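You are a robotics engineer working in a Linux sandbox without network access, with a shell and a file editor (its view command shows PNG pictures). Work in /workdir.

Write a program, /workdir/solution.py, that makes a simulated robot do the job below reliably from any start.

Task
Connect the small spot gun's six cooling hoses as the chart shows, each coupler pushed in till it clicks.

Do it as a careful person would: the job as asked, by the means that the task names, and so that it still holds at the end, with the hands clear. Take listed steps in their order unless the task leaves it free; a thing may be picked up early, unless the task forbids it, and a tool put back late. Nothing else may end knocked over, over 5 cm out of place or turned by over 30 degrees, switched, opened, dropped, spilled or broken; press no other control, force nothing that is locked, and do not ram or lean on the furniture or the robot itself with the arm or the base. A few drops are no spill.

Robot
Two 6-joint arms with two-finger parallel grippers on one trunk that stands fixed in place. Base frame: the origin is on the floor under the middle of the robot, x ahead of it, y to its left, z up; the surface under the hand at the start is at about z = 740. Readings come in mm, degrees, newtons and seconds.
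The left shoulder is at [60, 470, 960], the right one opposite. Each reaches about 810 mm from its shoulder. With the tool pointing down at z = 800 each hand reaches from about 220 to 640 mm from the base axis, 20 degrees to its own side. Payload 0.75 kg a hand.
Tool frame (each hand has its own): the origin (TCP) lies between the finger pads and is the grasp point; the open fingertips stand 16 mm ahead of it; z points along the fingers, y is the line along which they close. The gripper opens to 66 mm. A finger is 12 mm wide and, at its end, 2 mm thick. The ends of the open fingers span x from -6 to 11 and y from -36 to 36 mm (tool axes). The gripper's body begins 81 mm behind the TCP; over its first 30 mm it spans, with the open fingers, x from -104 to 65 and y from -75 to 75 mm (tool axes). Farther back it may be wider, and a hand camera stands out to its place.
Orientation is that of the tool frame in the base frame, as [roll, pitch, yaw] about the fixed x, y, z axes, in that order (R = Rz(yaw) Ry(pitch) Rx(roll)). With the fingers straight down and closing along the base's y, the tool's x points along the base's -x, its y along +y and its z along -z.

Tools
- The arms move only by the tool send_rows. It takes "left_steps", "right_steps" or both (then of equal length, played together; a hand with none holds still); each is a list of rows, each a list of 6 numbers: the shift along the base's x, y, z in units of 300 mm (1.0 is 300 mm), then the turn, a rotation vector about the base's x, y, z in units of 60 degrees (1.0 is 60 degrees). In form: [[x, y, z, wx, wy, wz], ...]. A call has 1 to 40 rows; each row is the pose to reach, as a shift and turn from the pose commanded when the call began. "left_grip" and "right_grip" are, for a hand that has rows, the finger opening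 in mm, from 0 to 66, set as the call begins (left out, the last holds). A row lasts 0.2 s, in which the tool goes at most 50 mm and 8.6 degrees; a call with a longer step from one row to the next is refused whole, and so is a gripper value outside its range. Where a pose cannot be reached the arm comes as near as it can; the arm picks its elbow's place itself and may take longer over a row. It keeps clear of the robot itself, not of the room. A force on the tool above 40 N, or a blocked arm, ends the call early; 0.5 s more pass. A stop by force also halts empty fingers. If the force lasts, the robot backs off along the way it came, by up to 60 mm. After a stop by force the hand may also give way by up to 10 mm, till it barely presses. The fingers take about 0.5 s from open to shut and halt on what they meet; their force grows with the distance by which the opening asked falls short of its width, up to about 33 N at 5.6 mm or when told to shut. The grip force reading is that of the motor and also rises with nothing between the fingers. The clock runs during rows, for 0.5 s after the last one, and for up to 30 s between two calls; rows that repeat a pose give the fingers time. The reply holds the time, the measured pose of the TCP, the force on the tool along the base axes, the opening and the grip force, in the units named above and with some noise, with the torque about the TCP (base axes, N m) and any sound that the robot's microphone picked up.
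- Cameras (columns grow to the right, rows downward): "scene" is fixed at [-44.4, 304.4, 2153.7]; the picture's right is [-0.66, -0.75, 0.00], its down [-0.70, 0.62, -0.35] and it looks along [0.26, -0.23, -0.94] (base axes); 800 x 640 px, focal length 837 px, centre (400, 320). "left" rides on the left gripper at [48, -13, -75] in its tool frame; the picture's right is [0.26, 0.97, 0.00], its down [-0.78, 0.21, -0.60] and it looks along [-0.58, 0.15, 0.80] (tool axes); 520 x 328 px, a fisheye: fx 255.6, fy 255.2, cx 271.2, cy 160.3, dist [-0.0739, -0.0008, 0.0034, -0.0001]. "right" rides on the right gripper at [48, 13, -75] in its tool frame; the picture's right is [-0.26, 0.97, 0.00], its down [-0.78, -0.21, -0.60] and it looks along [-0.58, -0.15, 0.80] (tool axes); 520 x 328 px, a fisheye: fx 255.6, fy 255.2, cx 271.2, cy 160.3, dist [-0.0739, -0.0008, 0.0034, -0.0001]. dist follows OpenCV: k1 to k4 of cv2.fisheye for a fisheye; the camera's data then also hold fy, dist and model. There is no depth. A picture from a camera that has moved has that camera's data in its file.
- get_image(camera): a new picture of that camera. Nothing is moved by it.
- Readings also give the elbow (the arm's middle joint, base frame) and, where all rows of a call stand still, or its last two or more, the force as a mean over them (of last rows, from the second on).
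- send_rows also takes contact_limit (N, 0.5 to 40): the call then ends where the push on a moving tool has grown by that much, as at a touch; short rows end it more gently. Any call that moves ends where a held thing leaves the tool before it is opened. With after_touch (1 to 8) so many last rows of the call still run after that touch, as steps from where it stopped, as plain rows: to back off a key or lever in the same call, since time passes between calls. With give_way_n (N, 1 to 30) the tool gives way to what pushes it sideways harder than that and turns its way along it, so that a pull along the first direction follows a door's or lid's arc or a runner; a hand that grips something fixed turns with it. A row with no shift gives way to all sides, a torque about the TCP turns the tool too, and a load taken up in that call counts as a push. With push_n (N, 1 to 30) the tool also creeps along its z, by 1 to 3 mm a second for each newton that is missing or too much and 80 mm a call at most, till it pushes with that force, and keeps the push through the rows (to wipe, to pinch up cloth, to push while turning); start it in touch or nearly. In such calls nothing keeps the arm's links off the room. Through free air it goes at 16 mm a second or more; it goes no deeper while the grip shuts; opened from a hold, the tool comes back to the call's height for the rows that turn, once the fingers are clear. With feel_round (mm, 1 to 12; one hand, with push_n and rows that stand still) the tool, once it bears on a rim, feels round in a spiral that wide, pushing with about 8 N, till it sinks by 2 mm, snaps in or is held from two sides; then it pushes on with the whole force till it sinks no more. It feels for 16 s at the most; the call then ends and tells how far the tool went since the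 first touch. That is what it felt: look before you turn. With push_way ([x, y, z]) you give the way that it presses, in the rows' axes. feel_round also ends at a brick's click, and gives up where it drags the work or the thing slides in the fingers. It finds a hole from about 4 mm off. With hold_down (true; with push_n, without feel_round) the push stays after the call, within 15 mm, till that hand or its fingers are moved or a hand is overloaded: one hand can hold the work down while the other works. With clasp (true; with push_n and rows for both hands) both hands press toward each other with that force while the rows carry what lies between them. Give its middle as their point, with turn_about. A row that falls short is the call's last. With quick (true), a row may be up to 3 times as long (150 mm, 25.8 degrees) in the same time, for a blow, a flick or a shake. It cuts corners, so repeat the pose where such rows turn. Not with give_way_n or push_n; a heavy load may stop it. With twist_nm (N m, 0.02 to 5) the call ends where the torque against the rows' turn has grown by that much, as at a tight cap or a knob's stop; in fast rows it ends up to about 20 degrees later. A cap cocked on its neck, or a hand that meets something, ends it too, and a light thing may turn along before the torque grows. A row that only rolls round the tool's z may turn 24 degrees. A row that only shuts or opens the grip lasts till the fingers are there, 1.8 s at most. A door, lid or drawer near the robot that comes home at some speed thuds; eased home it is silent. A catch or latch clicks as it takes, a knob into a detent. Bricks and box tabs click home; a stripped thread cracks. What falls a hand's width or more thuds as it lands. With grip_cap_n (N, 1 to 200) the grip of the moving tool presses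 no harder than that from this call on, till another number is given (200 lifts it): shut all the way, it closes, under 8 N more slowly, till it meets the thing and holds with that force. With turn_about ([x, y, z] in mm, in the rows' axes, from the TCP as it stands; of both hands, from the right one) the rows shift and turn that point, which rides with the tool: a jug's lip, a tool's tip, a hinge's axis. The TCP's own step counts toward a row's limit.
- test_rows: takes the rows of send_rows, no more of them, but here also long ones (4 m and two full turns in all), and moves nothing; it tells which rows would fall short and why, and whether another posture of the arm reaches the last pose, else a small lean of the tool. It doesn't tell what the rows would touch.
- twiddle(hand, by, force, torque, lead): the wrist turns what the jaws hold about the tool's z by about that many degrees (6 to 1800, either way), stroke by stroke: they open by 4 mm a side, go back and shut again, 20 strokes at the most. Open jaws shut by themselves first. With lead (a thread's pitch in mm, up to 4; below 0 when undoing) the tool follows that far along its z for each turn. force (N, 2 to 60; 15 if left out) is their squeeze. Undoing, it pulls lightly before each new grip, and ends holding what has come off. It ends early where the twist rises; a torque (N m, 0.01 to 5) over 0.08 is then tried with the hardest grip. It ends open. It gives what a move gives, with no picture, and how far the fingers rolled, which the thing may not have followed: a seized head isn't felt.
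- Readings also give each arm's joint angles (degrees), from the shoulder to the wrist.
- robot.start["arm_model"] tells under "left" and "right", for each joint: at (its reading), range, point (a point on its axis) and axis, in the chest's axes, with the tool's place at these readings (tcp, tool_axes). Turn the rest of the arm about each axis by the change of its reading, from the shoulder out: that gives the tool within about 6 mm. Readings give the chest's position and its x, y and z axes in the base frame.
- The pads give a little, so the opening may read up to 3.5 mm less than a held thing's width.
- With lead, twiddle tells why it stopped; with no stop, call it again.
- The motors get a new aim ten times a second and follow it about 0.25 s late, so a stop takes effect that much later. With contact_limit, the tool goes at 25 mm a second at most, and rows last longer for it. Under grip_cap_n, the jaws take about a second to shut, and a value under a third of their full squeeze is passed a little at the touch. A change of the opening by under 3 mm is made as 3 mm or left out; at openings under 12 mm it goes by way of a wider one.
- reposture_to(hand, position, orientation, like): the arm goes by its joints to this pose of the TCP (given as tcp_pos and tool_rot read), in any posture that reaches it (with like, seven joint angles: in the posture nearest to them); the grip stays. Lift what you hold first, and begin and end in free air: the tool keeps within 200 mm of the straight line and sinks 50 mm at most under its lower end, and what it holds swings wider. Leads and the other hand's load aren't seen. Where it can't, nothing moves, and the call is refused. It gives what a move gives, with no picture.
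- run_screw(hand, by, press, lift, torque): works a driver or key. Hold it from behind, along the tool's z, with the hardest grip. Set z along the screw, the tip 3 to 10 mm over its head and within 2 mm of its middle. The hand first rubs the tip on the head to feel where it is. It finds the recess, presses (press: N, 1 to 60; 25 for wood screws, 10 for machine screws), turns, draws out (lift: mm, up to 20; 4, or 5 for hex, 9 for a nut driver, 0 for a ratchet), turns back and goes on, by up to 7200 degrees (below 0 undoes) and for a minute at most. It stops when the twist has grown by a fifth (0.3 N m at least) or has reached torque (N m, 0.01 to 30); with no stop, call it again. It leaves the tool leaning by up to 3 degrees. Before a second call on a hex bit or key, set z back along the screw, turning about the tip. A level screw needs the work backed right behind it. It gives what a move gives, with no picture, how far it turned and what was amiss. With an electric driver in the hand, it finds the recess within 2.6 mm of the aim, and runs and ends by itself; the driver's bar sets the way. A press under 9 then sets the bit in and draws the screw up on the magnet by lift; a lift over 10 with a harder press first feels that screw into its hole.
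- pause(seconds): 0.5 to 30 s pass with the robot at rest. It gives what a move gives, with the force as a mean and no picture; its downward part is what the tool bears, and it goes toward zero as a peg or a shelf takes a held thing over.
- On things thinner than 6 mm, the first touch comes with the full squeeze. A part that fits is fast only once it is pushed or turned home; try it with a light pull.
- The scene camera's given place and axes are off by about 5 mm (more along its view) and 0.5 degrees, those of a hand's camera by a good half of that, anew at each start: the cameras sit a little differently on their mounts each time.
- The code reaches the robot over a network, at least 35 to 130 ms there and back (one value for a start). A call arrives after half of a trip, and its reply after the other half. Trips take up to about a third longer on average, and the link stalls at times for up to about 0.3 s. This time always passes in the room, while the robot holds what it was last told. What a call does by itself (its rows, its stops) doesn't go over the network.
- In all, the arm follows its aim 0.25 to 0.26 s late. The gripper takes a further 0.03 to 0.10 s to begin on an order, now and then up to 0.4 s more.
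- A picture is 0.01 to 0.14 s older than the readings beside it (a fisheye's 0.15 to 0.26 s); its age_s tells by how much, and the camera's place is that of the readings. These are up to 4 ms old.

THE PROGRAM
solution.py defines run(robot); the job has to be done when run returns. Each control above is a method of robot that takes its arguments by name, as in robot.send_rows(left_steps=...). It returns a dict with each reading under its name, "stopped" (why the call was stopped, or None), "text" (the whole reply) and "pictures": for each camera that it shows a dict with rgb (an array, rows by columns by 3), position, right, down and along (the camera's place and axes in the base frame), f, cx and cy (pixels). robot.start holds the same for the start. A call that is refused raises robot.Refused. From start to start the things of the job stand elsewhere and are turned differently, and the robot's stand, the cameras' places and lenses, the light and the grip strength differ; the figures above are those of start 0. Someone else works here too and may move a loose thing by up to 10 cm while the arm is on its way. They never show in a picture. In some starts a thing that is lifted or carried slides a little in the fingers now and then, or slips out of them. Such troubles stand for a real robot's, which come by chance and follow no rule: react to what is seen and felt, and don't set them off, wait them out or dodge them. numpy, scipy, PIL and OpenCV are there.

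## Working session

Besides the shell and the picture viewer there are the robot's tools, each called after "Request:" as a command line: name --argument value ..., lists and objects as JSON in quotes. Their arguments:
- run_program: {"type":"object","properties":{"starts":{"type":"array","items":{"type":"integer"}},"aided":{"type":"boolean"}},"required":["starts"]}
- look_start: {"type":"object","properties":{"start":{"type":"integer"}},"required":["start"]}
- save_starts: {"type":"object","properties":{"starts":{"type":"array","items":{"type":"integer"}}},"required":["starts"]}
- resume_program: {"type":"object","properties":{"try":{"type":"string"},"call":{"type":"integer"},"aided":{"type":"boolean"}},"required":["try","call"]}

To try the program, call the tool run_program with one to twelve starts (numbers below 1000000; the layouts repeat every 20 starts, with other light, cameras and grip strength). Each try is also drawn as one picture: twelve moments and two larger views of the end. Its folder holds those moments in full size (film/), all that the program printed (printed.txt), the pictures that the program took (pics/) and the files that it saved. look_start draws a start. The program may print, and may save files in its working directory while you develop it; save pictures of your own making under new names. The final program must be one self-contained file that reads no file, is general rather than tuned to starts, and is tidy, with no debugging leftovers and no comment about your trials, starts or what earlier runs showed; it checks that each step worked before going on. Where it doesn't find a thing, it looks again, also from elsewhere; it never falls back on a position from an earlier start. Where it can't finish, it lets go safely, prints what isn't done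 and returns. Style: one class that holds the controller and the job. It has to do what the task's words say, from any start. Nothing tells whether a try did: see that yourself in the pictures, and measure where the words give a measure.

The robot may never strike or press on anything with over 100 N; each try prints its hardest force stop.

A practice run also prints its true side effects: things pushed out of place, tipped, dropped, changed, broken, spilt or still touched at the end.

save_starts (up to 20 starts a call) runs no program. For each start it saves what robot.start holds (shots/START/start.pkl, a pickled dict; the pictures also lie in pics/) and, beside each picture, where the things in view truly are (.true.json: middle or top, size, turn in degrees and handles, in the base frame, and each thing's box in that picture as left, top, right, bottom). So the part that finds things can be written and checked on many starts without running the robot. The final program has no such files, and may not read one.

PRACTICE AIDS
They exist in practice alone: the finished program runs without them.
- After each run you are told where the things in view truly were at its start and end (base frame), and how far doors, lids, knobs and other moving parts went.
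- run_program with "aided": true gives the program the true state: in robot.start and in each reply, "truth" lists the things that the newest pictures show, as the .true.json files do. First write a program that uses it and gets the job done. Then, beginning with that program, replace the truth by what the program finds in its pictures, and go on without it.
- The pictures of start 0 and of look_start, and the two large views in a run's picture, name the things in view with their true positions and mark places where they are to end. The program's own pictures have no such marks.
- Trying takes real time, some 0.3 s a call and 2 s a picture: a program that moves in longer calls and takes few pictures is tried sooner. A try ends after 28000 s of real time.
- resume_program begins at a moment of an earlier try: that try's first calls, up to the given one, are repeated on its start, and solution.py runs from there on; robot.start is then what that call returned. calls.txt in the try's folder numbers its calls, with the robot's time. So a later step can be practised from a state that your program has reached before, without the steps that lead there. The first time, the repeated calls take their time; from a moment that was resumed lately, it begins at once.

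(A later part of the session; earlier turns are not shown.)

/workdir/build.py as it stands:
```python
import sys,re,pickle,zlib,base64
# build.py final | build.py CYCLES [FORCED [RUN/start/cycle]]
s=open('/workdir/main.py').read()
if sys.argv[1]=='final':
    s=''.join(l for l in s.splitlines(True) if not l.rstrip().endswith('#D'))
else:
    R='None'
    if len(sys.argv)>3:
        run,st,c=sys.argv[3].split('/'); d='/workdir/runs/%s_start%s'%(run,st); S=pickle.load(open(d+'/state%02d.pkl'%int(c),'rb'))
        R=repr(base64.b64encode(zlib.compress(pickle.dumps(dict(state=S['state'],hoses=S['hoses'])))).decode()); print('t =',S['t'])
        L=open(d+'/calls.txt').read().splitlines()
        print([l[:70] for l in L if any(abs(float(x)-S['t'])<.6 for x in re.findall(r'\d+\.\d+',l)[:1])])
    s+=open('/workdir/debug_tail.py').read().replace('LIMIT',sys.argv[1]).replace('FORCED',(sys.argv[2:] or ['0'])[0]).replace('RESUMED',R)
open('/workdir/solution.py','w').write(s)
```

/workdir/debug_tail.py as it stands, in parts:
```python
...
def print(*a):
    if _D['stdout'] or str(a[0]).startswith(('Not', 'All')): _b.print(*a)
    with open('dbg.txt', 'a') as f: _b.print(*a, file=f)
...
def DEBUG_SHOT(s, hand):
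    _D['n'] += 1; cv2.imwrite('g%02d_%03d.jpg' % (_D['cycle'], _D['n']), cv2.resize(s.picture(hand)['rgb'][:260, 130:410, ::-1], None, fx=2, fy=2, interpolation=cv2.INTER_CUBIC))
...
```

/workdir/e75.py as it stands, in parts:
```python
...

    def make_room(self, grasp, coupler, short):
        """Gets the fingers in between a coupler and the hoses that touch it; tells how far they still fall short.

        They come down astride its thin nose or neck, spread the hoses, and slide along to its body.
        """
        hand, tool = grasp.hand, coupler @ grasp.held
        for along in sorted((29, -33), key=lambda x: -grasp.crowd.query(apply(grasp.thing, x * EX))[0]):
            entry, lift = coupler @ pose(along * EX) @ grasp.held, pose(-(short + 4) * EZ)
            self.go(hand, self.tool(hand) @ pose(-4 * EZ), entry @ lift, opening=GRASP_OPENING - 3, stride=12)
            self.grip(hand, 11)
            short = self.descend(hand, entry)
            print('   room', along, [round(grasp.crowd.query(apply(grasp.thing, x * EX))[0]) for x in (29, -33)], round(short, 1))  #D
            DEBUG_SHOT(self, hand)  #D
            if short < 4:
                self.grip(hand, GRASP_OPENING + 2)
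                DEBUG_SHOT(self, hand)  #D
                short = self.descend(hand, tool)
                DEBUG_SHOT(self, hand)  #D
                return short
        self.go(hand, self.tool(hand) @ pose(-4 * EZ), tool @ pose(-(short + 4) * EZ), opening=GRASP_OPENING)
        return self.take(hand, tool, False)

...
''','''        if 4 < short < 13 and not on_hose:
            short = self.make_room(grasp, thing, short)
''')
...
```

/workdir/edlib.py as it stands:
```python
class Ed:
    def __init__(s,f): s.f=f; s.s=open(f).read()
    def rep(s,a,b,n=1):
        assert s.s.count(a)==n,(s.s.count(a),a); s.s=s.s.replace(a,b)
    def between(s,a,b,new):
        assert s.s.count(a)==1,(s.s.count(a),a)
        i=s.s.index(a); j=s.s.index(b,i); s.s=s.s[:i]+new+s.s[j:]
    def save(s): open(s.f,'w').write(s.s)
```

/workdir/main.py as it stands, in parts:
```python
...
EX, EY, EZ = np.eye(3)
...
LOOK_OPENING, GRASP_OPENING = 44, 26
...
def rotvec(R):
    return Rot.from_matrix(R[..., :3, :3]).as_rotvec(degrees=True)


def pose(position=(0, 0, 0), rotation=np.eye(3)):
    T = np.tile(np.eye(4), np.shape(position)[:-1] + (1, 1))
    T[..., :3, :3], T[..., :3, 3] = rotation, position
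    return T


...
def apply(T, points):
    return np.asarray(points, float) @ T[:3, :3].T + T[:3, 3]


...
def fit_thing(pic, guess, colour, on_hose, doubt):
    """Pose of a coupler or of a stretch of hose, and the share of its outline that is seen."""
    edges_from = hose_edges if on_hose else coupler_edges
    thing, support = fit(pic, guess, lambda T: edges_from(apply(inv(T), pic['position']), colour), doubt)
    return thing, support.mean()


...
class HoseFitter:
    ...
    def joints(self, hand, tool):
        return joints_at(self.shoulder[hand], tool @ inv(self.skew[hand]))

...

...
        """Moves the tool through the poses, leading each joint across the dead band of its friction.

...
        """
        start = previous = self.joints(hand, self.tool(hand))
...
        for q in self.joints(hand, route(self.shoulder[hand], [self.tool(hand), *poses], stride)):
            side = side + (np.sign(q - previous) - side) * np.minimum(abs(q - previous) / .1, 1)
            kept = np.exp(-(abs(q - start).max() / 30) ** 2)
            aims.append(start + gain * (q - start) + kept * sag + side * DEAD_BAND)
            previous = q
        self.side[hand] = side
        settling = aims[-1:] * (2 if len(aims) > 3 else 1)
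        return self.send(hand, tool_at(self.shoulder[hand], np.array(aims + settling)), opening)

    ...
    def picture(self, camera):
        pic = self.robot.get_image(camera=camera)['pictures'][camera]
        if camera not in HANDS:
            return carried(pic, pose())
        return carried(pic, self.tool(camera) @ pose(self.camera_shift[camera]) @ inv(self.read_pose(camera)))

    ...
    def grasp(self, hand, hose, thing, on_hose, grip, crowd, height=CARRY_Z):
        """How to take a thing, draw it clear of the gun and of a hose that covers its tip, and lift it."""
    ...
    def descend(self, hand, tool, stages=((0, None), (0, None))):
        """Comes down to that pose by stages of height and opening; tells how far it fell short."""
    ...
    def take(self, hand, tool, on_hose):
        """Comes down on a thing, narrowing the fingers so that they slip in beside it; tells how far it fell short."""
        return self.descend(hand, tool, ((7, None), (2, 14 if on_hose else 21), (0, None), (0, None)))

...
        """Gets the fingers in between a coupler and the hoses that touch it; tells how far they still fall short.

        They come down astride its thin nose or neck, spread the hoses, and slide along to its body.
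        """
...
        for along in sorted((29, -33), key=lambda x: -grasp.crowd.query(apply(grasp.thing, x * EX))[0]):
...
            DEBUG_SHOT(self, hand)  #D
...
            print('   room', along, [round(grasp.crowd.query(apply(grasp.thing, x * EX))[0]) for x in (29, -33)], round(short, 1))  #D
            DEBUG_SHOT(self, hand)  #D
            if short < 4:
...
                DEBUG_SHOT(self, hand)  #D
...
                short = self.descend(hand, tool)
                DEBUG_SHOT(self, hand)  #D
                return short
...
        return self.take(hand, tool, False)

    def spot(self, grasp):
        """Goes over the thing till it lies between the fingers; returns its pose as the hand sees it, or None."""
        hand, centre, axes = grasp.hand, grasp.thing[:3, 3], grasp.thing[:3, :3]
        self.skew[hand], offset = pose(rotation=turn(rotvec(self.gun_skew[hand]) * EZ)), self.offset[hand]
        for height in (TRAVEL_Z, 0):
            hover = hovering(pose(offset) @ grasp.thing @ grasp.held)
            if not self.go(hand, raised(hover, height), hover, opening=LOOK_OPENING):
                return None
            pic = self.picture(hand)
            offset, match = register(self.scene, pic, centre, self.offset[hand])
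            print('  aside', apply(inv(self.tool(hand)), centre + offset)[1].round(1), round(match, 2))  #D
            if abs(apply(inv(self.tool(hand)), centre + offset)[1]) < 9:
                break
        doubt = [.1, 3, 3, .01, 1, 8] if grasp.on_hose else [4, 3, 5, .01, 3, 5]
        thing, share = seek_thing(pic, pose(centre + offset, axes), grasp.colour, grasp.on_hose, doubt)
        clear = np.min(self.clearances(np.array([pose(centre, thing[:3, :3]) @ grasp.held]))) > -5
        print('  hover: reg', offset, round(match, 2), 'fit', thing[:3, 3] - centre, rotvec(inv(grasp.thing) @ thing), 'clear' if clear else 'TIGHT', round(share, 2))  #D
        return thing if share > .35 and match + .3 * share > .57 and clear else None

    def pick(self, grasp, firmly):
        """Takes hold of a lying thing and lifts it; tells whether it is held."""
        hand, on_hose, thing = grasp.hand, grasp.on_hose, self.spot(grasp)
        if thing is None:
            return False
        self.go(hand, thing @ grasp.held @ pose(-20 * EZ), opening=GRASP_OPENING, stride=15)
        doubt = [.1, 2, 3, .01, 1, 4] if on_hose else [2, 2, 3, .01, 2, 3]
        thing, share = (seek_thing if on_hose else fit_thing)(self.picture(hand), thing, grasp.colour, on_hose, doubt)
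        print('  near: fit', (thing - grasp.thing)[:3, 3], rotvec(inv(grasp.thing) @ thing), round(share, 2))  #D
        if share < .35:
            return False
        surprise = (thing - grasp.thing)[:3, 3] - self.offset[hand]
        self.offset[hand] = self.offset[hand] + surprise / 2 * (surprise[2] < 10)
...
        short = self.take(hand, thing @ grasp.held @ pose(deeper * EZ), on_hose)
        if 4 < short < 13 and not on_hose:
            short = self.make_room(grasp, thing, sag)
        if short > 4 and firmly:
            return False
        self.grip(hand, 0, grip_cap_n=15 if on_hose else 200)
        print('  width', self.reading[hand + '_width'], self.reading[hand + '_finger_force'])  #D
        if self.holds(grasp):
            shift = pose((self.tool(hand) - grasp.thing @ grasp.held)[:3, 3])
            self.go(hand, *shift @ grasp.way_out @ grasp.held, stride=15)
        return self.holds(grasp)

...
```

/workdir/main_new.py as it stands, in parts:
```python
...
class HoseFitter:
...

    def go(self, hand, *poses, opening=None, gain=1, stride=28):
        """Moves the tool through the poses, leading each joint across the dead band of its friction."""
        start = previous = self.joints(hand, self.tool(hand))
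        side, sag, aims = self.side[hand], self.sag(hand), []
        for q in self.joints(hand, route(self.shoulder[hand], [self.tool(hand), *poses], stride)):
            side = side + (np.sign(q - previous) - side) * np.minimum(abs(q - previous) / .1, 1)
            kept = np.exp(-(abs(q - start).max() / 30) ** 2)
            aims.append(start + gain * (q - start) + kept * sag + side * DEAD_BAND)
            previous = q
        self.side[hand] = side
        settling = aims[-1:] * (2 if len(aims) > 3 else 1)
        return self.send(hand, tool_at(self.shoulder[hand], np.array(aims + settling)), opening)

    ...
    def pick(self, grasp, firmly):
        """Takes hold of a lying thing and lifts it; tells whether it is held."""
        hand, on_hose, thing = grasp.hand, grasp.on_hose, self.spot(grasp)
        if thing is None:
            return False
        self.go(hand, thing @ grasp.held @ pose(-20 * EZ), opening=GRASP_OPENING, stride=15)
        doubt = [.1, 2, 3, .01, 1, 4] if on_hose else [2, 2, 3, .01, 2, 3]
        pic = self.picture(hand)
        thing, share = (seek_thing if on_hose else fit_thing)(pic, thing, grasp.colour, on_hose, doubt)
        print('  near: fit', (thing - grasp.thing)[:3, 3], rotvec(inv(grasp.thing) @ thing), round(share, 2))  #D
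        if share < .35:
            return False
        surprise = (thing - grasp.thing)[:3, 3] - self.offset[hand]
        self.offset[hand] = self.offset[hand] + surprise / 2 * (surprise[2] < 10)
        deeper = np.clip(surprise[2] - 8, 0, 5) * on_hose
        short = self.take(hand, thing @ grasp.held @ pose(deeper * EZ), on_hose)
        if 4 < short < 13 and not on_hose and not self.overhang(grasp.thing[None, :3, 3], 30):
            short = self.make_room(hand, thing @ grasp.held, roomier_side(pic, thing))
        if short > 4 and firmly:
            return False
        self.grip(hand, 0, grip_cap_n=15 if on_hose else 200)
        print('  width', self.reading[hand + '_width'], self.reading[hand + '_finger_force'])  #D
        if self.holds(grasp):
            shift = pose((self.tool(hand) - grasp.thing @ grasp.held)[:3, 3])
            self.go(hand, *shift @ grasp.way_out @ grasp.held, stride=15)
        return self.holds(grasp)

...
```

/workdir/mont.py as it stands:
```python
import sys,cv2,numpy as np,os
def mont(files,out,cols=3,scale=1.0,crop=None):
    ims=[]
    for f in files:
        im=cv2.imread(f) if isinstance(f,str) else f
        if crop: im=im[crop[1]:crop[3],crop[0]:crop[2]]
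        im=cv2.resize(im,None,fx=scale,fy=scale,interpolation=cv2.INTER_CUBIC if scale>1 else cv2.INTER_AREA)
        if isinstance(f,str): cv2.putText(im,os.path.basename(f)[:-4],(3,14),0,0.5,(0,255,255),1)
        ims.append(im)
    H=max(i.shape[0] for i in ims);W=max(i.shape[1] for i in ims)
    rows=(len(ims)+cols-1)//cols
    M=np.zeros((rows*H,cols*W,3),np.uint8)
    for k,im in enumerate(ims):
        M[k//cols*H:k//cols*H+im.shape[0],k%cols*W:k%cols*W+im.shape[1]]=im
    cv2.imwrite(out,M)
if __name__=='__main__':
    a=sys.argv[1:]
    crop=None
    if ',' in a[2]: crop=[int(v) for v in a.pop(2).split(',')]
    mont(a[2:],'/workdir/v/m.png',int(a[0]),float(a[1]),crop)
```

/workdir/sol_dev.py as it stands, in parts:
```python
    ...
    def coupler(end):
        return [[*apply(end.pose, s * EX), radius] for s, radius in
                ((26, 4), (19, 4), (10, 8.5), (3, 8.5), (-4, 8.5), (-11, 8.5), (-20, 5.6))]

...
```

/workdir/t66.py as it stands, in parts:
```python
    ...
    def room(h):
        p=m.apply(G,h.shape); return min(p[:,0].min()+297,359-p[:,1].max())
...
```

Request:
resume_program --try "051_start234" --call 426

```text
start 234: the program ran to its end; ended at 746 s after 21 calls; force stops 1, the hardest at 47 N; side effects: none; picture: runs/053_start234/film.png
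truly, at the start (base frame, mm): blue cooling hose middle [261.0, -72.0, 746.0]; blue hose coupler middle [217.0, 171.0, 749.0], turned -71.0 degrees; blue hose coupler middle [246.0, -319.0, 748.0], turned -12.0 degrees; blue cooling hose middle [219.0, 23.0, 745.0]; blue hose coupler middle [236.0, 272.0, 748.0], turned -3.0 degrees; blue hose coupler middle [210.0, -225.0, 748.0], turned -1.0 degrees; blue cooling hose middle [302.0, -53.0, 745.0]; blue hose coupler middle [293.0, 197.0, 748.0], turned 9.0 degrees; blue hose coupler middle [302.0, -303.0, 748.0], turned 3.0 degrees; red cooling hose middle [426.0, 120.0, 745.0]; red hose coupler middle [422.0, 370.0, 748.0], turned 4.0 degrees; red hose coupler middle [430.0, -130.0, 748.0], turned 1.0 degrees; red cooling hose middle [369.0, -5.0, 745.0]; red hose coupler middle [377.0, 245.0, 748.0], turned 6.0 degrees; red hose coupler middle [361.0, -255.0, 748.0], turned -1.0 degrees; red cooling hose middle [418.0, 34.0, 749.0]
truly, at the end (base frame, mm): blue cooling hose middle [287.0, -34.0, 773.0]; blue hose coupler middle [203.0, 187.0, 749.0], turned 5.0 degrees; blue hose coupler middle [472.0, -155.0, 802.0], turned -90.0 degrees; blue cooling hose middle [218.0, 44.0, 745.0]; blue hose coupler middle [216.0, 294.0, 749.0], turned -179.0 degrees; blue hose coupler middle [210.0, -206.0, 749.0], turned 177.0 degrees; blue cooling hose middle [365.0, -131.0, 777.0]; blue hose coupler middle [472.0, 18.0, 802.0], turned -85.0 degrees; blue hose coupler middle [472.0, -285.0, 802.0], turned -93.0 degrees; red cooling hose middle [355.0, -206.0, 771.0]; red hose coupler middle [472.0, -90.0, 802.0], turned -21.0 degrees; red hose coupler middle [472.0, -321.0, 802.0], turned 92.0 degrees; red cooling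 hose middle [355.0, 94.0, 775.0]; red hose coupler middle [472.0, 220.0, 802.0], turned -89.0 degrees; red hose coupler middle [471.0, -18.0, 802.0], turned -90.0 degrees; red cooling hose middle [354.0, -80.0, 787.0]
cycle limit
```

```bash
cd /workdir && d=$(ls -d runs/* | tail -1) && echo $d && cut -c1-200 $d/dbg.txt | grep -v "^   tip\|option"; python3 mont.py 4 0.7 $d/g*.jpg
```

```text
runs/053_start234
  blue [-88, -72, -68, -53] [['3', 'E', 16], ['C', ((228, 208), 0.77), 8], [((242, 286), 0.85), ((215, -214), 0.81), 8]]
  red [-124, -54, -34, 4] [['B', '4', 9], ['F', '6', 14], ['D', '5', 20]]
== 1 t=711 real=9 -80 left blue (228,208) yaw 97 end tilt 20 lean 20 -> 2 0
  aside -7.4 0.96
  hover: reg [ 3.8 -3.5 -4.9] 0.96 fit [ 1.4 -3.8 -6.6] [-0.  -2.5  0.3] clear 0.57
  near: fit [-0.7 -5.7 -6.6] [ 0.  -3.9 -1.8] 0.55
   at [-1.5 -1.3 -8.4] [9.7, -9.5, 11.6]
   at [-1.4 -1.5 -7.7] [7.3, -1.7, 17.9]
   at [-1.4 -1.6 -7.2] [9.5, -0.6, 31.3]
   at [ 1.8  2.5 -3.4] [3.7, -9.4, 25.2]
   room 29 [17, 7] 3.4
   !! 734.9 left ['stopped in row 3 (left hand): the force on the tool passed its limit at 47 N (the rea']
   at [-25.    3.6   8.1] [5.4, -7.9, 4.8]
  width 6.3 32.9
  FAILED
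  blue [-79, -62, -53, -43] [['3', 'E', 15], ['C', ((208, 200), 0.82), 6], [((220, 308), 0.83), ((214, -194), 0.8), 8]]
  red [-124, -52, -32, 6] [['B', '4', 8], ['F', '6', 14], ['D', '5', 21]]
== 2 t=746 real=55 -67 right blue (257,-22) yaw 113 hose tilt 20 lean 0 -> ~ (344,49) yaw 36
```

View /workdir/v/m.png

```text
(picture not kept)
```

```bash
cd /workdir && cat > e76.py <<'E'
from edlib import Ed
e=Ed('main.py')
e.rep('''    def go(self, hand, *poses, opening=None, gain=1, stride=28):
        """Moves the tool through the poses, leading each joint across the dead band of its friction."""
        start = previous = self.joints(hand, self.tool(hand))
        side, sag, aims = self.side[hand], self.sag(hand), []
''','''    def go(self, hand, *poses, opening=None, gain=1, stride=28, sag=None):
        """Moves the tool through the poses, leading each joint across the dead band of its friction.

        The joints' present sag is allowed for, and so a push is kept up, unless their sag in free air is given.
        """
        start = previous = self.joints(hand, self.tool(hand))
        side, sag, aims = self.side[hand], self.sag(hand) if sag is None else sag, []
''')
e.between("    def make_room(self, grasp, coupler, short):", "    def spot(self, grasp):", '''    def make_room(self, grasp, coupler, sag):
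        """Gets the fingers in between a coupler and the hoses that touch it; tells how far they still fall short.

        They come down astride its thin nose or neck, spread the hoses, and slide along to its body.
        """
        hand, tool, lift = grasp.hand, coupler @ grasp.held, pose(-16 * EZ)
        for along in sorted((29, -33), key=lambda x: -grasp.crowd.query(apply(grasp.thing, x * EX))[0]):
            entry = coupler @ pose(along * EX) @ grasp.held
            self.go(hand, self.tool(hand) @ pose(-10 * EZ), opening=GRASP_OPENING, sag=sag)
            self.go(hand, entry @ lift, stride=12)
            self.go(hand, entry @ lift, opening=11)
            DEBUG_SHOT(self, hand)  #D
            short = self.descend(hand, entry, ((7, None), (2, None), (0, None)))
            print('   room', along, [round(grasp.crowd.query(apply(grasp.thing, x * EX))[0]) for x in (29, -33)], round(short, 1))  #D
            DEBUG_SHOT(self, hand)  #D
            if short < 4:
                self.go(hand, entry @ pose(-1.5 * EZ), opening=GRASP_OPENING + 2, sag=sag)
                print('   spread', apply(inv(entry), self.tool(hand)[:3, 3]), self.reading[hand + '_ft_force'], self.reading[hand + '_width'])  #D
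                DEBUG_SHOT(self, hand)  #D
                self.go(hand, tool @ pose(-1.5 * EZ), stride=6, sag=sag)
                print('   slid', apply(inv(tool), self.tool(hand)[:3, 3]), self.reading[hand + '_ft_force'])  #D
                short = self.descend(hand, tool)
                DEBUG_SHOT(self, hand)  #D
                return short
        self.go(hand, self.tool(hand) @ pose(-10 * EZ), opening=GRASP_OPENING, sag=sag)
        self.go(hand, tool @ lift, stride=12)
        return self.take(hand, tool, False)

''')
e.rep("        deeper = np.clip(surprise[2] - 8, 0, 5) * on_hose\n", "        deeper, sag = np.clip(surprise[2] - 8, 0, 5) * on_hose, self.sag(hand)\n")
e.rep("self.make_room(grasp, thing, short)", "self.make_room(grasp, thing, sag)")
e.save()
E
python3 e76.py && python3 build.py 1 0 051/234/14 && python3 -c "import solution"
```

```text
t = 711.4
['426 711.4 s send_rows', '427 711.5 s get_image']
```

Request:
resume_program --try "051_start234" --call 426

```text
start 234: the program ran to its end; ended at 747 s after 24 calls; force stops 0; side effects: none; picture: runs/054_start234/film.png
truly, at the start (base frame, mm): blue cooling hose middle [261.0, -72.0, 746.0]; blue hose coupler middle [217.0, 171.0, 749.0], turned -71.0 degrees; blue hose coupler middle [246.0, -319.0, 748.0], turned -12.0 degrees; blue cooling hose middle [219.0, 23.0, 745.0]; blue hose coupler middle [236.0, 272.0, 748.0], turned -3.0 degrees; blue hose coupler middle [210.0, -225.0, 748.0], turned -1.0 degrees; blue cooling hose middle [302.0, -53.0, 745.0]; blue hose coupler middle [293.0, 197.0, 748.0], turned 9.0 degrees; blue hose coupler middle [302.0, -303.0, 748.0], turned 3.0 degrees; red cooling hose middle [426.0, 120.0, 745.0]; red hose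 coupler middle [422.0, 370.0, 748.0], turned 4.0 degrees; red hose coupler middle [430.0, -130.0, 748.0], turned 1.0 degrees; red cooling hose middle [369.0, -5.0, 745.0]; red hose coupler middle [377.0, 245.0, 748.0], turned 6.0 degrees; red hose coupler middle [361.0, -255.0, 748.0], turned -1.0 degrees; red cooling hose middle [418.0, 34.0, 749.0]
truly, at the end (base frame, mm): blue cooling hose middle [287.0, -36.0, 773.0]; blue hose coupler middle [217.0, 185.0, 748.0], turned 0.0 degrees; blue hose coupler middle [472.0, -155.0, 802.0], turned -90.0 degrees; blue cooling hose middle [221.0, -12.0, 745.0]; blue hose coupler middle [254.0, 236.0, 749.0], turned -7.0 degrees; blue hose coupler middle [207.0, -261.0, 749.0], turned -178.0 degrees; blue cooling hose middle [365.0, -131.0, 777.0]; blue hose coupler middle [472.0, 18.0, 802.0], turned -85.0 degrees; blue hose coupler middle [472.0, -285.0, 802.0], turned -93.0 degrees; red cooling hose middle [355.0, -206.0, 771.0]; red hose coupler middle [472.0, -90.0, 802.0], turned -21.0 degrees; red hose coupler middle [472.0, -321.0, 802.0], turned 92.0 degrees; red cooling hose middle [355.0, 93.0, 775.0]; red hose coupler middle [472.0, 220.0, 802.0], turned -89.0 degrees; red hose coupler middle [471.0, -18.0, 802.0], turned -90.0 degrees; red cooling hose middle [354.0, -82.0, 787.0]
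cycle limit
```

```bash
cd /workdir && d=$(ls -d runs/* | tail -1) && echo $d && cut -c1-200 $d/dbg.txt | grep -v "^   tip\|option"; python3 mont.py 4 0.7 $d/g*.jpg
```

```text
runs/054_start234
  blue [-88, -72, -68, -53] [['3', 'E', 16], ['C', ((228, 208), 0.77), 8], [((242, 286), 0.85), ((215, -214), 0.81), 8]]
  red [-124, -54, -34, 4] [['B', '4', 9], ['F', '6', 14], ['D', '5', 20]]
== 1 t=711 real=8 -80 left blue (228,208) yaw 97 end tilt 20 lean 20 -> 2 0
  aside -7.5 0.96
  hover: reg [ 3.8 -3.5 -4.9] 0.96 fit [ 1.7 -4.4 -6. ] [-0.  -2.3  0.4] clear 0.59
  near: fit [-0.8 -5.7 -6.8] [ 0.  -3.9 -1.6] 0.58
   at [-1.5 -1.7 -8.8] [6.0, -5.1, 10.0]
   at [-1.3 -2.  -7.8] [11.0, -6.3, 20.2]
   at [-0.3 -0.2 -7.3] [2.8, -4.2, 3.3]
   at [ 0.5 -0.5 -4.5] [3.9, -4.2, 8.9]
   at [ 0.6 -0.9 -3.7] [8.9, -7.7, 15.0]
   room 29 [17, 7] 3.7
   spread [ 0.1  5.9 -4. ] [-4.1, -1.8, 17.2] 26.5
   slid [-6.9  0.3 -5. ] [-9.3, 19.3, 20.6]
   at [-5.6 -0.9 -4.9] [3.3, 8.8, 37.2]
  FAILED
  blue [-84, -65, -65, -45] [['3', 'E', 13], ['C', ((222, 198), 0.87), 8], [((258, 250), 0.87), ((212, -248), 0.82), 8]]
  red [-123, -53, -17, 24] [['B', '4', 8], ['F', '6', 14], ['D', '5', 21]]
== 2 t=747 real=79 -72 left blue (222,198) yaw 88 end tilt 20 lean 20 -> 2 0
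```

View /workdir/v/m.png

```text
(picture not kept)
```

```bash
cd /workdir && cat > e77.py <<'E'
from edlib import Ed
e=Ed('main.py')
e.between("    def make_room(self, grasp, coupler, sag):", "    def spot(self, grasp):", '''    def make_room(self, grasp, coupler, sag):
        """Gets the fingers in between a coupler and the hoses that touch it; tells how far they still fall short.

        They come down astride its thin nose or neck, spread the hoses, and slide to its body just off the table.
        """
        hand, tool = grasp.hand, coupler @ grasp.held
        high, low = pose(-16 * EZ), pose(-(4.5 + 5 * abs(coupler[2, 1])) * EZ)
        for along in sorted((29, -33), key=lambda x: -grasp.crowd.query(apply(grasp.thing, x * EX))[0]):
            entry = coupler @ pose(along * EX) @ grasp.held
            self.go(hand, self.tool(hand) @ pose(-10 * EZ), opening=GRASP_OPENING, sag=sag)
            self.go(hand, entry @ high, stride=12)
            self.go(hand, entry @ high, opening=11)
            short = self.descend(hand, entry, ((9, None), (4.5, None), (4, None)))
            print('   room', along, [round(grasp.crowd.query(apply(grasp.thing, x * EX))[0]) for x in (29, -33)], round(short, 1))  #D
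            DEBUG_SHOT(self, hand)  #D
            if short < 6:
                self.go(hand, entry @ low, entry @ low, opening=GRASP_OPENING + 4, sag=sag)
                print('   spread', apply(inv(entry), self.tool(hand)[:3, 3]), self.reading[hand + '_ft_force'], self.reading[hand + '_width'])  #D
                DEBUG_SHOT(self, hand)  #D
                self.go(hand, tool @ low, stride=6, sag=sag)
                print('   slid', apply(inv(tool), self.tool(hand)[:3, 3]), self.reading[hand + '_ft_force'])  #D
                DEBUG_SHOT(self, hand)  #D
                self.go(hand, tool @ low, opening=21, sag=sag)
                short = self.descend(hand, tool)
                DEBUG_SHOT(self, hand)  #D
                return short
        self.go(hand, self.tool(hand) @ pose(-10 * EZ), opening=GRASP_OPENING, sag=sag)
        self.go(hand, tool @ high, stride=12)
        return self.take(hand, tool, False)

''')
e.save()
E
python3 e77.py && python3 build.py 1 0 051/234/14 && python3 -c "import solution"
```

```text
t = 711.4
['426 711.4 s send_rows', '427 711.5 s get_image']
```

Request:
resume_program --try "051_start234" --call 426

```text
start 234: the program ran to its end; ended at 751 s after 27 calls; force stops 0; side effects: none; picture: runs/055_start234/film.png
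truly, at the start (base frame, mm): blue cooling hose middle [261.0, -72.0, 746.0]; blue hose coupler middle [217.0, 171.0, 749.0], turned -71.0 degrees; blue hose coupler middle [246.0, -319.0, 748.0], turned -12.0 degrees; blue cooling hose middle [219.0, 23.0, 745.0]; blue hose coupler middle [236.0, 272.0, 748.0], turned -3.0 degrees; blue hose coupler middle [210.0, -225.0, 748.0], turned -1.0 degrees; blue cooling hose middle [302.0, -53.0, 745.0]; blue hose coupler middle [293.0, 197.0, 748.0], turned 9.0 degrees; blue hose coupler middle [302.0, -303.0, 748.0], turned 3.0 degrees; red cooling hose middle [426.0, 120.0, 745.0]; red hose coupler middle [422.0, 370.0, 748.0], turned 4.0 degrees; red hose coupler middle [430.0, -130.0, 748.0], turned 1.0 degrees; red cooling hose middle [369.0, -5.0, 745.0]; red hose coupler middle [377.0, 245.0, 748.0], turned 6.0 degrees; red hose coupler middle [361.0, -255.0, 748.0], turned -1.0 degrees; red cooling hose middle [418.0, 34.0, 749.0]
truly, at the end (base frame, mm): blue cooling hose middle [285.0, -45.0, 773.0]; blue hose coupler middle [222.0, 173.0, 749.0], turned -2.0 degrees; blue hose coupler middle [472.0, -155.0, 802.0], turned -90.0 degrees; blue cooling hose middle [222.0, -2.0, 745.0]; blue hose coupler middle [252.0, 246.0, 749.0], turned -6.0 degrees; blue hose coupler middle [209.0, -251.0, 749.0], turned -176.0 degrees; blue cooling hose middle [365.0, -132.0, 778.0]; blue hose coupler middle [472.0, 18.0, 802.0], turned -85.0 degrees; blue hose coupler middle [472.0, -285.0, 802.0], turned -93.0 degrees; red cooling hose middle [355.0, -206.0, 771.0]; red hose coupler middle [472.0, -90.0, 802.0], turned -21.0 degrees; red hose coupler middle [472.0, -321.0, 802.0], turned 92.0 degrees; red cooling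 hose middle [355.0, 92.0, 776.0]; red hose coupler middle [472.0, 220.0, 802.0], turned -89.0 degrees; red hose coupler middle [471.0, -18.0, 802.0], turned -90.0 degrees; red cooling hose middle [353.0, -83.0, 789.0]
cycle limit
```

```bash
cd /workdir && d=$(ls -d runs/* | tail -1) && echo $d && cut -c1-200 $d/dbg.txt | grep -v "^   tip\|option"; python3 mont.py 4 0.7 $d/g*.jpg
```

```text
runs/055_start234
  blue [-88, -72, -68, -53] [['3', 'E', 16], ['C', ((228, 208), 0.77), 8], [((242, 286), 0.85), ((215, -214), 0.81), 8]]
  red [-124, -54, -34, 4] [['B', '4', 9], ['F', '6', 14], ['D', '5', 20]]
== 1 t=711 real=7 -80 left blue (228,208) yaw 97 end tilt 20 lean 20 -> 2 0
  aside -7.6 0.96
  hover: reg [ 3.8 -3.5 -4.9] 0.96 fit [ 1.4 -3.8 -6.5] [-0.  -3.1 -0.3] clear 0.63
  near: fit [-1.1 -5.1 -7.2] [ 0.  -4.4 -1.5] 0.62
   at [-1.5 -1.8 -9.3] [8.2, -7.2, 11.0]
   at [-1.2 -2.4 -8.5] [13.1, -6.9, 21.4]
   at [-1.  -0.1 -8.7] [3.8, -3.2, 4.0]
   at [ 0.9  0.2 -4.1] [3.7, -5.4, 5.2]
   at [-0.4  1.  -3.4] [-0.6, 0.3, 3.1]
   room 29 [17, 7] 3.4
   spread [-1.5  0.9 -5.8] [-2.6, 0.8, -4.9] 30.4
   slid [-3.2 -0.8 -6.3] [-7.7, 12.6, 5.9]
   at [-0.1 -1.5 -3.4] [8.5, -7.6, 9.8]
   at [-0.1 -1.6 -3.3] [6.0, -3.9, 16.2]
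  width 7.8 32.9
  FAILED
  blue [-81, -62, -62, -43] [['3', 'E', 15], ['C', ((226, 186), 0.82), 7], [((256, 260), 0.86), ((214, -238), 0.78), 8]]
  red [-128, -56, -35, 2] [['B', '4', 8], ['F', '6', 13], ['D', '5', 18]]
== 2 t=750 real=84 -67 left blue (226,186) yaw 87 end tilt 20 lean 10 -> 2 0
```

View /workdir/v/m.png

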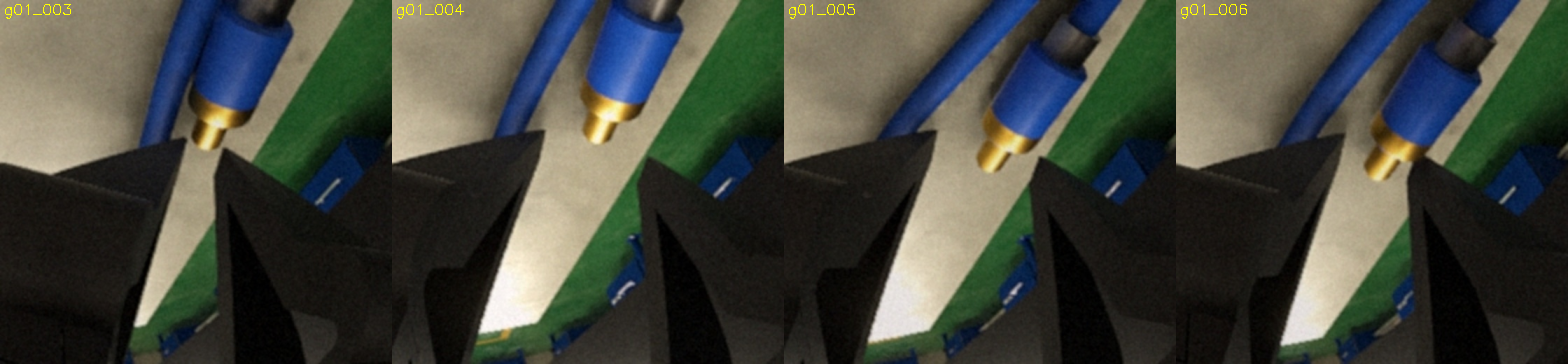

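```bash
cd /workdir && cat > e78.py <<'E'
from edlib import Ed
e=Ed('main.py')
e.between("    def make_room(self, grasp, coupler, sag):", "    def spot(self, grasp):", '''    def slip_in(self, grasp, coupler, sag):
        """Brings the narrowed fingers down astride a coupler's thin nose or neck; returns their pose there, or None."""
        hand = grasp.hand
        for along in sorted((29, -33), key=lambda x: -grasp.crowd.query(apply(grasp.thing, x * EX))[0]):
            entry = coupler @ pose(along * EX) @ grasp.held
            self.go(hand, self.tool(hand) @ pose(-10 * EZ), opening=GRASP_OPENING, sag=sag)
            self.go(hand, entry @ pose(-16 * EZ), stride=12)
            self.go(hand, entry @ pose(-16 * EZ), opening=11)
            short = self.descend(hand, entry, ((9, None), (4.5, None), (4, None)))  #D
            print('   room', along, [round(grasp.crowd.query(apply(grasp.thing, x * EX))[0]) for x in (29, -33)], round(short, 1))  #D
            DEBUG_SHOT(self, hand)  #D
            if short < 6:
                return entry
        return None

    def make_room(self, grasp, coupler, sag):
        """Gets the fingers in between a coupler and the hoses that touch it; tells how far they still fall short.

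        They slip in where it is thin, spread the hoses, and slide to its body just off the table.
        """
        hand, entry = grasp.hand, self.slip_in(grasp, coupler, sag)
        if entry is None:
            return np.inf
        low = pose(-(4 + 7 * abs(coupler[2, 1])) * EZ)
        for opening in (34, 24):
            self.go(hand, entry @ low, entry @ low, opening=opening, sag=sag)
            print('   spread', apply(inv(entry), self.tool(hand)[:3, 3]), self.reading[hand + '_ft_force'], self.reading[hand + '_width'])  #D
        DEBUG_SHOT(self, hand)  #D
        for _ in range(3):
            self.go(hand, coupler @ grasp.held @ low, stride=6, sag=sag)
            print('   slid', apply(inv(coupler @ grasp.held), self.tool(hand)[:3, 3]), self.reading[hand + '_ft_force'])  #D
            guess = coupler
            coupler, share = fit_thing(self.picture(hand), guess, grasp.colour, False, [7, 3, 1.5, .01, 2, 4])
            print('   anew', (inv(guess) @ coupler)[:3, 3], rotvec(inv(guess) @ coupler), round(share, 2))  #D
            if share < .35:
                break
            if norm((coupler - guess)[:3, 3]) < 5:
                return self.descend(hand, coupler @ grasp.held, ((3, 21), (0, None), (0, None)))
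        return np.inf

''')
e.rep("        if short > 4 and firmly:\n", "        if short > 4 and firmly or short == np.inf:\n")
e.save()
E
python3 e78.py && python3 build.py 1 0 051/234/14 && python3 -c "import solution"
```

```text
t = 711.4
['426 711.4 s send_rows', '427 711.5 s get_image']
```

Request:
resume_program --try "051_start234" --call 426

```text
start 234: the program ran to its end; ended at 798 s after 68 calls; force stops 3, the hardest at 40 N; side effects: none; picture: runs/056_start234/film.png
truly, at the start (base frame, mm): blue cooling hose middle [261.0, -72.0, 746.0]; blue hose coupler middle [217.0, 171.0, 749.0], turned -71.0 degrees; blue hose coupler middle [246.0, -319.0, 748.0], turned -12.0 degrees; blue cooling hose middle [219.0, 23.0, 745.0]; blue hose coupler middle [236.0, 272.0, 748.0], turned -3.0 degrees; blue hose coupler middle [210.0, -225.0, 748.0], turned -1.0 degrees; blue cooling hose middle [302.0, -53.0, 745.0]; blue hose coupler middle [293.0, 197.0, 748.0], turned 9.0 degrees; blue hose coupler middle [302.0, -303.0, 748.0], turned 3.0 degrees; red cooling hose middle [426.0, 120.0, 745.0]; red hose coupler middle [422.0, 370.0, 748.0], turned 4.0 degrees; red hose coupler middle [430.0, -130.0, 748.0], turned 1.0 degrees; red cooling hose middle [369.0, -5.0, 745.0]; red hose coupler middle [377.0, 245.0, 748.0], turned 6.0 degrees; red hose coupler middle [361.0, -255.0, 748.0], turned -1.0 degrees; red cooling hose middle [418.0, 34.0, 749.0]
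truly, at the end (base frame, mm): blue cooling hose middle [346.0, -54.0, 793.0]; blue hose coupler middle [471.0, 54.0, 802.0], turned -90.0 degrees; blue hose coupler middle [472.0, -155.0, 802.0], turned -91.0 degrees; blue cooling hose middle [207.0, -40.0, 745.0]; blue hose coupler middle [233.0, 208.0, 749.0], turned 172.0 degrees; blue hose coupler middle [210.0, -289.0, 749.0], turned 9.0 degrees; blue cooling hose middle [365.0, -131.0, 777.0]; blue hose coupler middle [472.0, 18.0, 802.0], turned -85.0 degrees; blue hose coupler middle [472.0, -285.0, 802.0], turned -93.0 degrees; red cooling hose middle [355.0, -206.0, 771.0]; red hose coupler middle [472.0, -90.0, 802.0], turned -21.0 degrees; red hose coupler middle [472.0, -321.0, 802.0], turned 92.0 degrees; red cooling hose middle [355.0, 94.0, 776.0]; red hose coupler middle [472.0, 220.0, 802.0], turned -89.0 degrees; red hose coupler middle [471.0, -18.0, 802.0], turned -90.0 degrees; red cooling hose middle [354.0, -82.0, 790.0]
cycle limit
```

```bash
cd /workdir && d=$(ls -d runs/* | tail -1) && echo $d && cut -c1-200 $d/dbg.txt | grep -v "^   tip\|option"
```

```text
runs/056_start234
  blue [-88, -72, -68, -53] [['3', 'E', 16], ['C', ((228, 208), 0.77), 8], [((242, 286), 0.85), ((215, -214), 0.81), 8]]
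  red [-124, -54, -34, 4] [['B', '4', 9], ['F', '6', 14], ['D', '5', 20]]
== 1 t=711 real=8 -80 left blue (228,208) yaw 97 end tilt 20 lean 20 -> 2 0
  aside -7.6 0.96
  hover: reg [ 3.8 -3.5 -4.9] 0.96 fit [ 1.4 -3.7 -6.6] [-0.  -3.1 -0.1] clear 0.64
  near: fit [-0.9 -5.1 -7. ] [ 0.  -4.2 -2. ] 0.57
   at [-1.4 -1.5 -9.1] [8.3, -8.3, 11.4]
   at [-1.2 -1.7 -8.3] [9.3, -3.7, 19.2]
   at [ 0.1 -0.5 -9.3] [3.6, -3.0, 4.5]
   at [ 0.6  0.4 -4.7] [4.0, -4.8, 4.8]
   at [ 0.9  0.3 -3.2] [6.3, -9.6, 1.1]
   room 29 [17, 7] 3.2
   spread [-1.4  2.3 -7.1] [-3.3, 1.5, -3.5] 33.8
   spread [-0.1 -0.6 -5.6] [-3.9, 4.9, 5.9] 23.9
   slid [-2.7 -0.7 -5.2] [-6.2, 11.5, 4.7]
   anew [-22.3   6.1  -0. ] [-0.  -2.1 -8.9] 0.54
   slid [-1.7 -0.5 -5.1] [-4.7, 9.4, 4.3]
   anew [-13.1   3.1  -1.6] [ 0.  -0.4 -3.6] 0.61
   slid [-2.1 -1.7 -5. ] [-6.4, 14.8, 8.2]
   anew [-1.2  0.1  1.3] [ 0.  -4.8 -1.5] 0.65
   at [ 0.4  0.9 -2.9] [-6.0, 14.6, 6.0]
   at [ 0.6  0.1 -2.4] [0.1, 3.0, 10.1]
   at [ 0.7  0.  -2.4] [3.5, -6.5, 12.0]
  width 15.5 32.9
  sight: slip [ 1.   0.2 -0.8] [-0.  -0.5  0.2] 0.68 socket [ -7.7 -18.5   2. ] [-0.1 -0.1  0.7] 83 tip [-26.6  -0.7   7.6]
  sight: slip [ 0.8 -0.  -1.1] [ 0.  -1.   0.2] 0.63 socket [ -7.3 -19.3   1.4] [ 0.1 -0.  -0.2] 87 tip [-14.5  -0.5   0.2]
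   press 1 [ 3.1  0.3 -0.2] [-14.5, 17.6, 0.7]  
   press 4 [ 5.   0.2 -0.5] [-18.0, 19.4, 2.3]  
   press 8 [ 5.9  0.1 -0.6] [-22.5, 20.6, 1.8]  
  sight: slip [ 1.1  0.4 -1. ] [ 0.  -1.6 -0.2] 0.64 socket [ -7.7 -19.3   1.6] [ 0.1 -0.  -0.1] 88 tip [-22.9  -0.3   1.6]
  sight: slip [ 1.1  0.4 -1.3] [ 0.  -1.8 -0.3] 0.62 socket [ -7.2 -19.2   1. ] [-0.  -0.  -0.2] 84 tip [-15.   -1.9   1.2]
   press 1 [ 1.9 -1.3 -0.5] [-9.9, 8.0, 3.8]  
   press 4 [ 6.   0.5 -0.4] [-3.6, -0.3, 4.3]  
   press 8 [ 8.8  0.5 -0.7] [-23.2, 20.3, 2.1]  
   !! 784.7 left ['stopped in row 2 (left hand): the force on the tool passed its limit at 40 N (the rea']
   press 13 [ 9.3  0.5 -1. ] [2.5, -3.2, 2.0] STOP 
   press 30 [11.9  0.4 -1.8] [-35.0, 14.1, 0.9]  
   !! 786.9 left ['stopped in row 2 (left hand): the force on the tool passed its limit at 40 N (the rea']
   press 13 [11.8  0.4 -2.1] [-3.4, 4.5, 0.9] STOP 
   !! 788.0 left ['stopped in row 3 (left hand): the force on the tool passed its limit at 40 N (the rea']
   press 38 [15.2  0.8 -2.1] [12.6, -15.7, 2.5] STOP SNAP
  blue [-85, -67, -65, 27] [['3', 'E', 16], ['C', '2', 9], [((238, 222), 0.86), ((215, -276), 0.84), 9]]
  red [-123, -51, -30, 9] [['B', '4', 10], ['F', '6', 14], ['D', '5', 19]]
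== 2 t=798 real=199 -150 right blue (215,-276) yaw -81 end tilt 20 lean -24 flip -> ~ (297,-321) yaw -72
```

```bash
cd /workdir && cat > e79.py <<'E'
from edlib import Ed
e=Ed('main.py')
e.between("    def slip_in(self, grasp, coupler, sag):", "    def spot(self, grasp):", '''    def come_over(self, hand, tool, sag):
        """Lifts the fingers off whatever they bear on, and brings them just over that pose."""
        self.go(hand, self.tool(hand) @ pose(-10 * EZ), opening=GRASP_OPENING, sag=sag)
        self.go(hand, tool @ pose(-16 * EZ), stride=12)

    def spread(self, grasp, coupler, sag):
        """Pushes hoses away with the fingers, and slides these to the coupler's body; tells how far they fall short."""
        hand, entry, low = grasp.hand, self.tool(grasp.hand), pose(-(4 + 7 * abs(coupler[2, 1])) * EZ)
        entry = coupler @ pose(apply(inv(coupler), (entry @ inv(grasp.held))[:3, 3]) * EX) @ grasp.held
        for opening in (34, 24):
            self.go(hand, entry @ low, entry @ low, opening=opening, sag=sag)
            print('   spread', apply(inv(entry), self.tool(hand)[:3, 3]), self.reading[hand + '_ft_force'], self.reading[hand + '_width'])  #D
        for _ in range(3):
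            self.go(hand, coupler @ grasp.held @ low, stride=6, sag=sag)
            print('   slid', apply(inv(coupler @ grasp.held), self.tool(hand)[:3, 3]), self.reading[hand + '_ft_force'])  #D
            found, share = fit_thing(self.picture(hand), coupler, grasp.colour, False, [7, 3, 1.5, .01, 2, 4])
            print('   anew', (inv(coupler) @ found)[:3, 3], rotvec(inv(coupler) @ found), round(share, 2))  #D
            if share < .35:
                break
            if norm((found - coupler)[:3, 3]) < 5:
                return self.descend(hand, found @ grasp.held, ((3, 21), (0, None), (0, None)))
            coupler = found
        return np.inf

    def make_room(self, grasp, coupler, sag):
        """Gets the fingers in between a coupler and the hoses that touch it; tells how far they still fall short.

        They slip in astride its thin nose or neck, whichever has more room.
        """
        hand = grasp.hand
        for along in sorted((29, -33), key=lambda x: -grasp.crowd.query(apply(grasp.thing, x * EX))[0]):
            entry = coupler @ pose(along * EX) @ grasp.held
            self.come_over(hand, entry, sag)
            short = self.descend(hand, entry, ((16, 11), (9, None), (4.5, None), (4, None)))
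            print('   room', along, [round(grasp.crowd.query(apply(grasp.thing, x * EX))[0]) for x in (29, -33)], round(short, 1))  #D
            DEBUG_SHOT(self, hand)  #D
            if short < 6:
                return self.spread(grasp, coupler, entry, sag)
        self.come_over(hand, coupler @ grasp.held, sag)
        return self.take(hand, coupler @ grasp.held, False)

''')
e.rep('''    def spread(self, grasp, coupler, sag):''','''    def spread(self, grasp, coupler, entry, sag):''')
e.rep('''        hand, entry, low = grasp.hand, self.tool(grasp.hand), pose(-(4 + 7 * abs(coupler[2, 1])) * EZ)
        entry = coupler @ pose(apply(inv(coupler), (entry @ inv(grasp.held))[:3, 3]) * EX) @ grasp.held
''','''        hand, low = grasp.hand, pose(-(4 + 7 * abs(coupler[2, 1])) * EZ)
''')
e.rep("        if short > 4 and firmly or short == np.inf:\n", "        if short > (4 if firmly else 20):\n")
e.save()
E
python3 e79.py && python3 build.py 1 0 051/234/14 && python3 -c "import solution" && python3 lint.py; awk 'length>120 && !/#D$/' main.py
```

```text
t = 711.4
['426 711.4 s send_rows', '427 711.5 s get_image']
unused top ['_os', '_filmed_go', 'DEBUG_TRACE', 'run']
unused method __init__
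go UNDEFINED {'stride', 'gain', 'opening'}
DEBUG_OPTION unused {'s'}
run UNDEFINED {'zlib', 'base64'}
attr never read []
```

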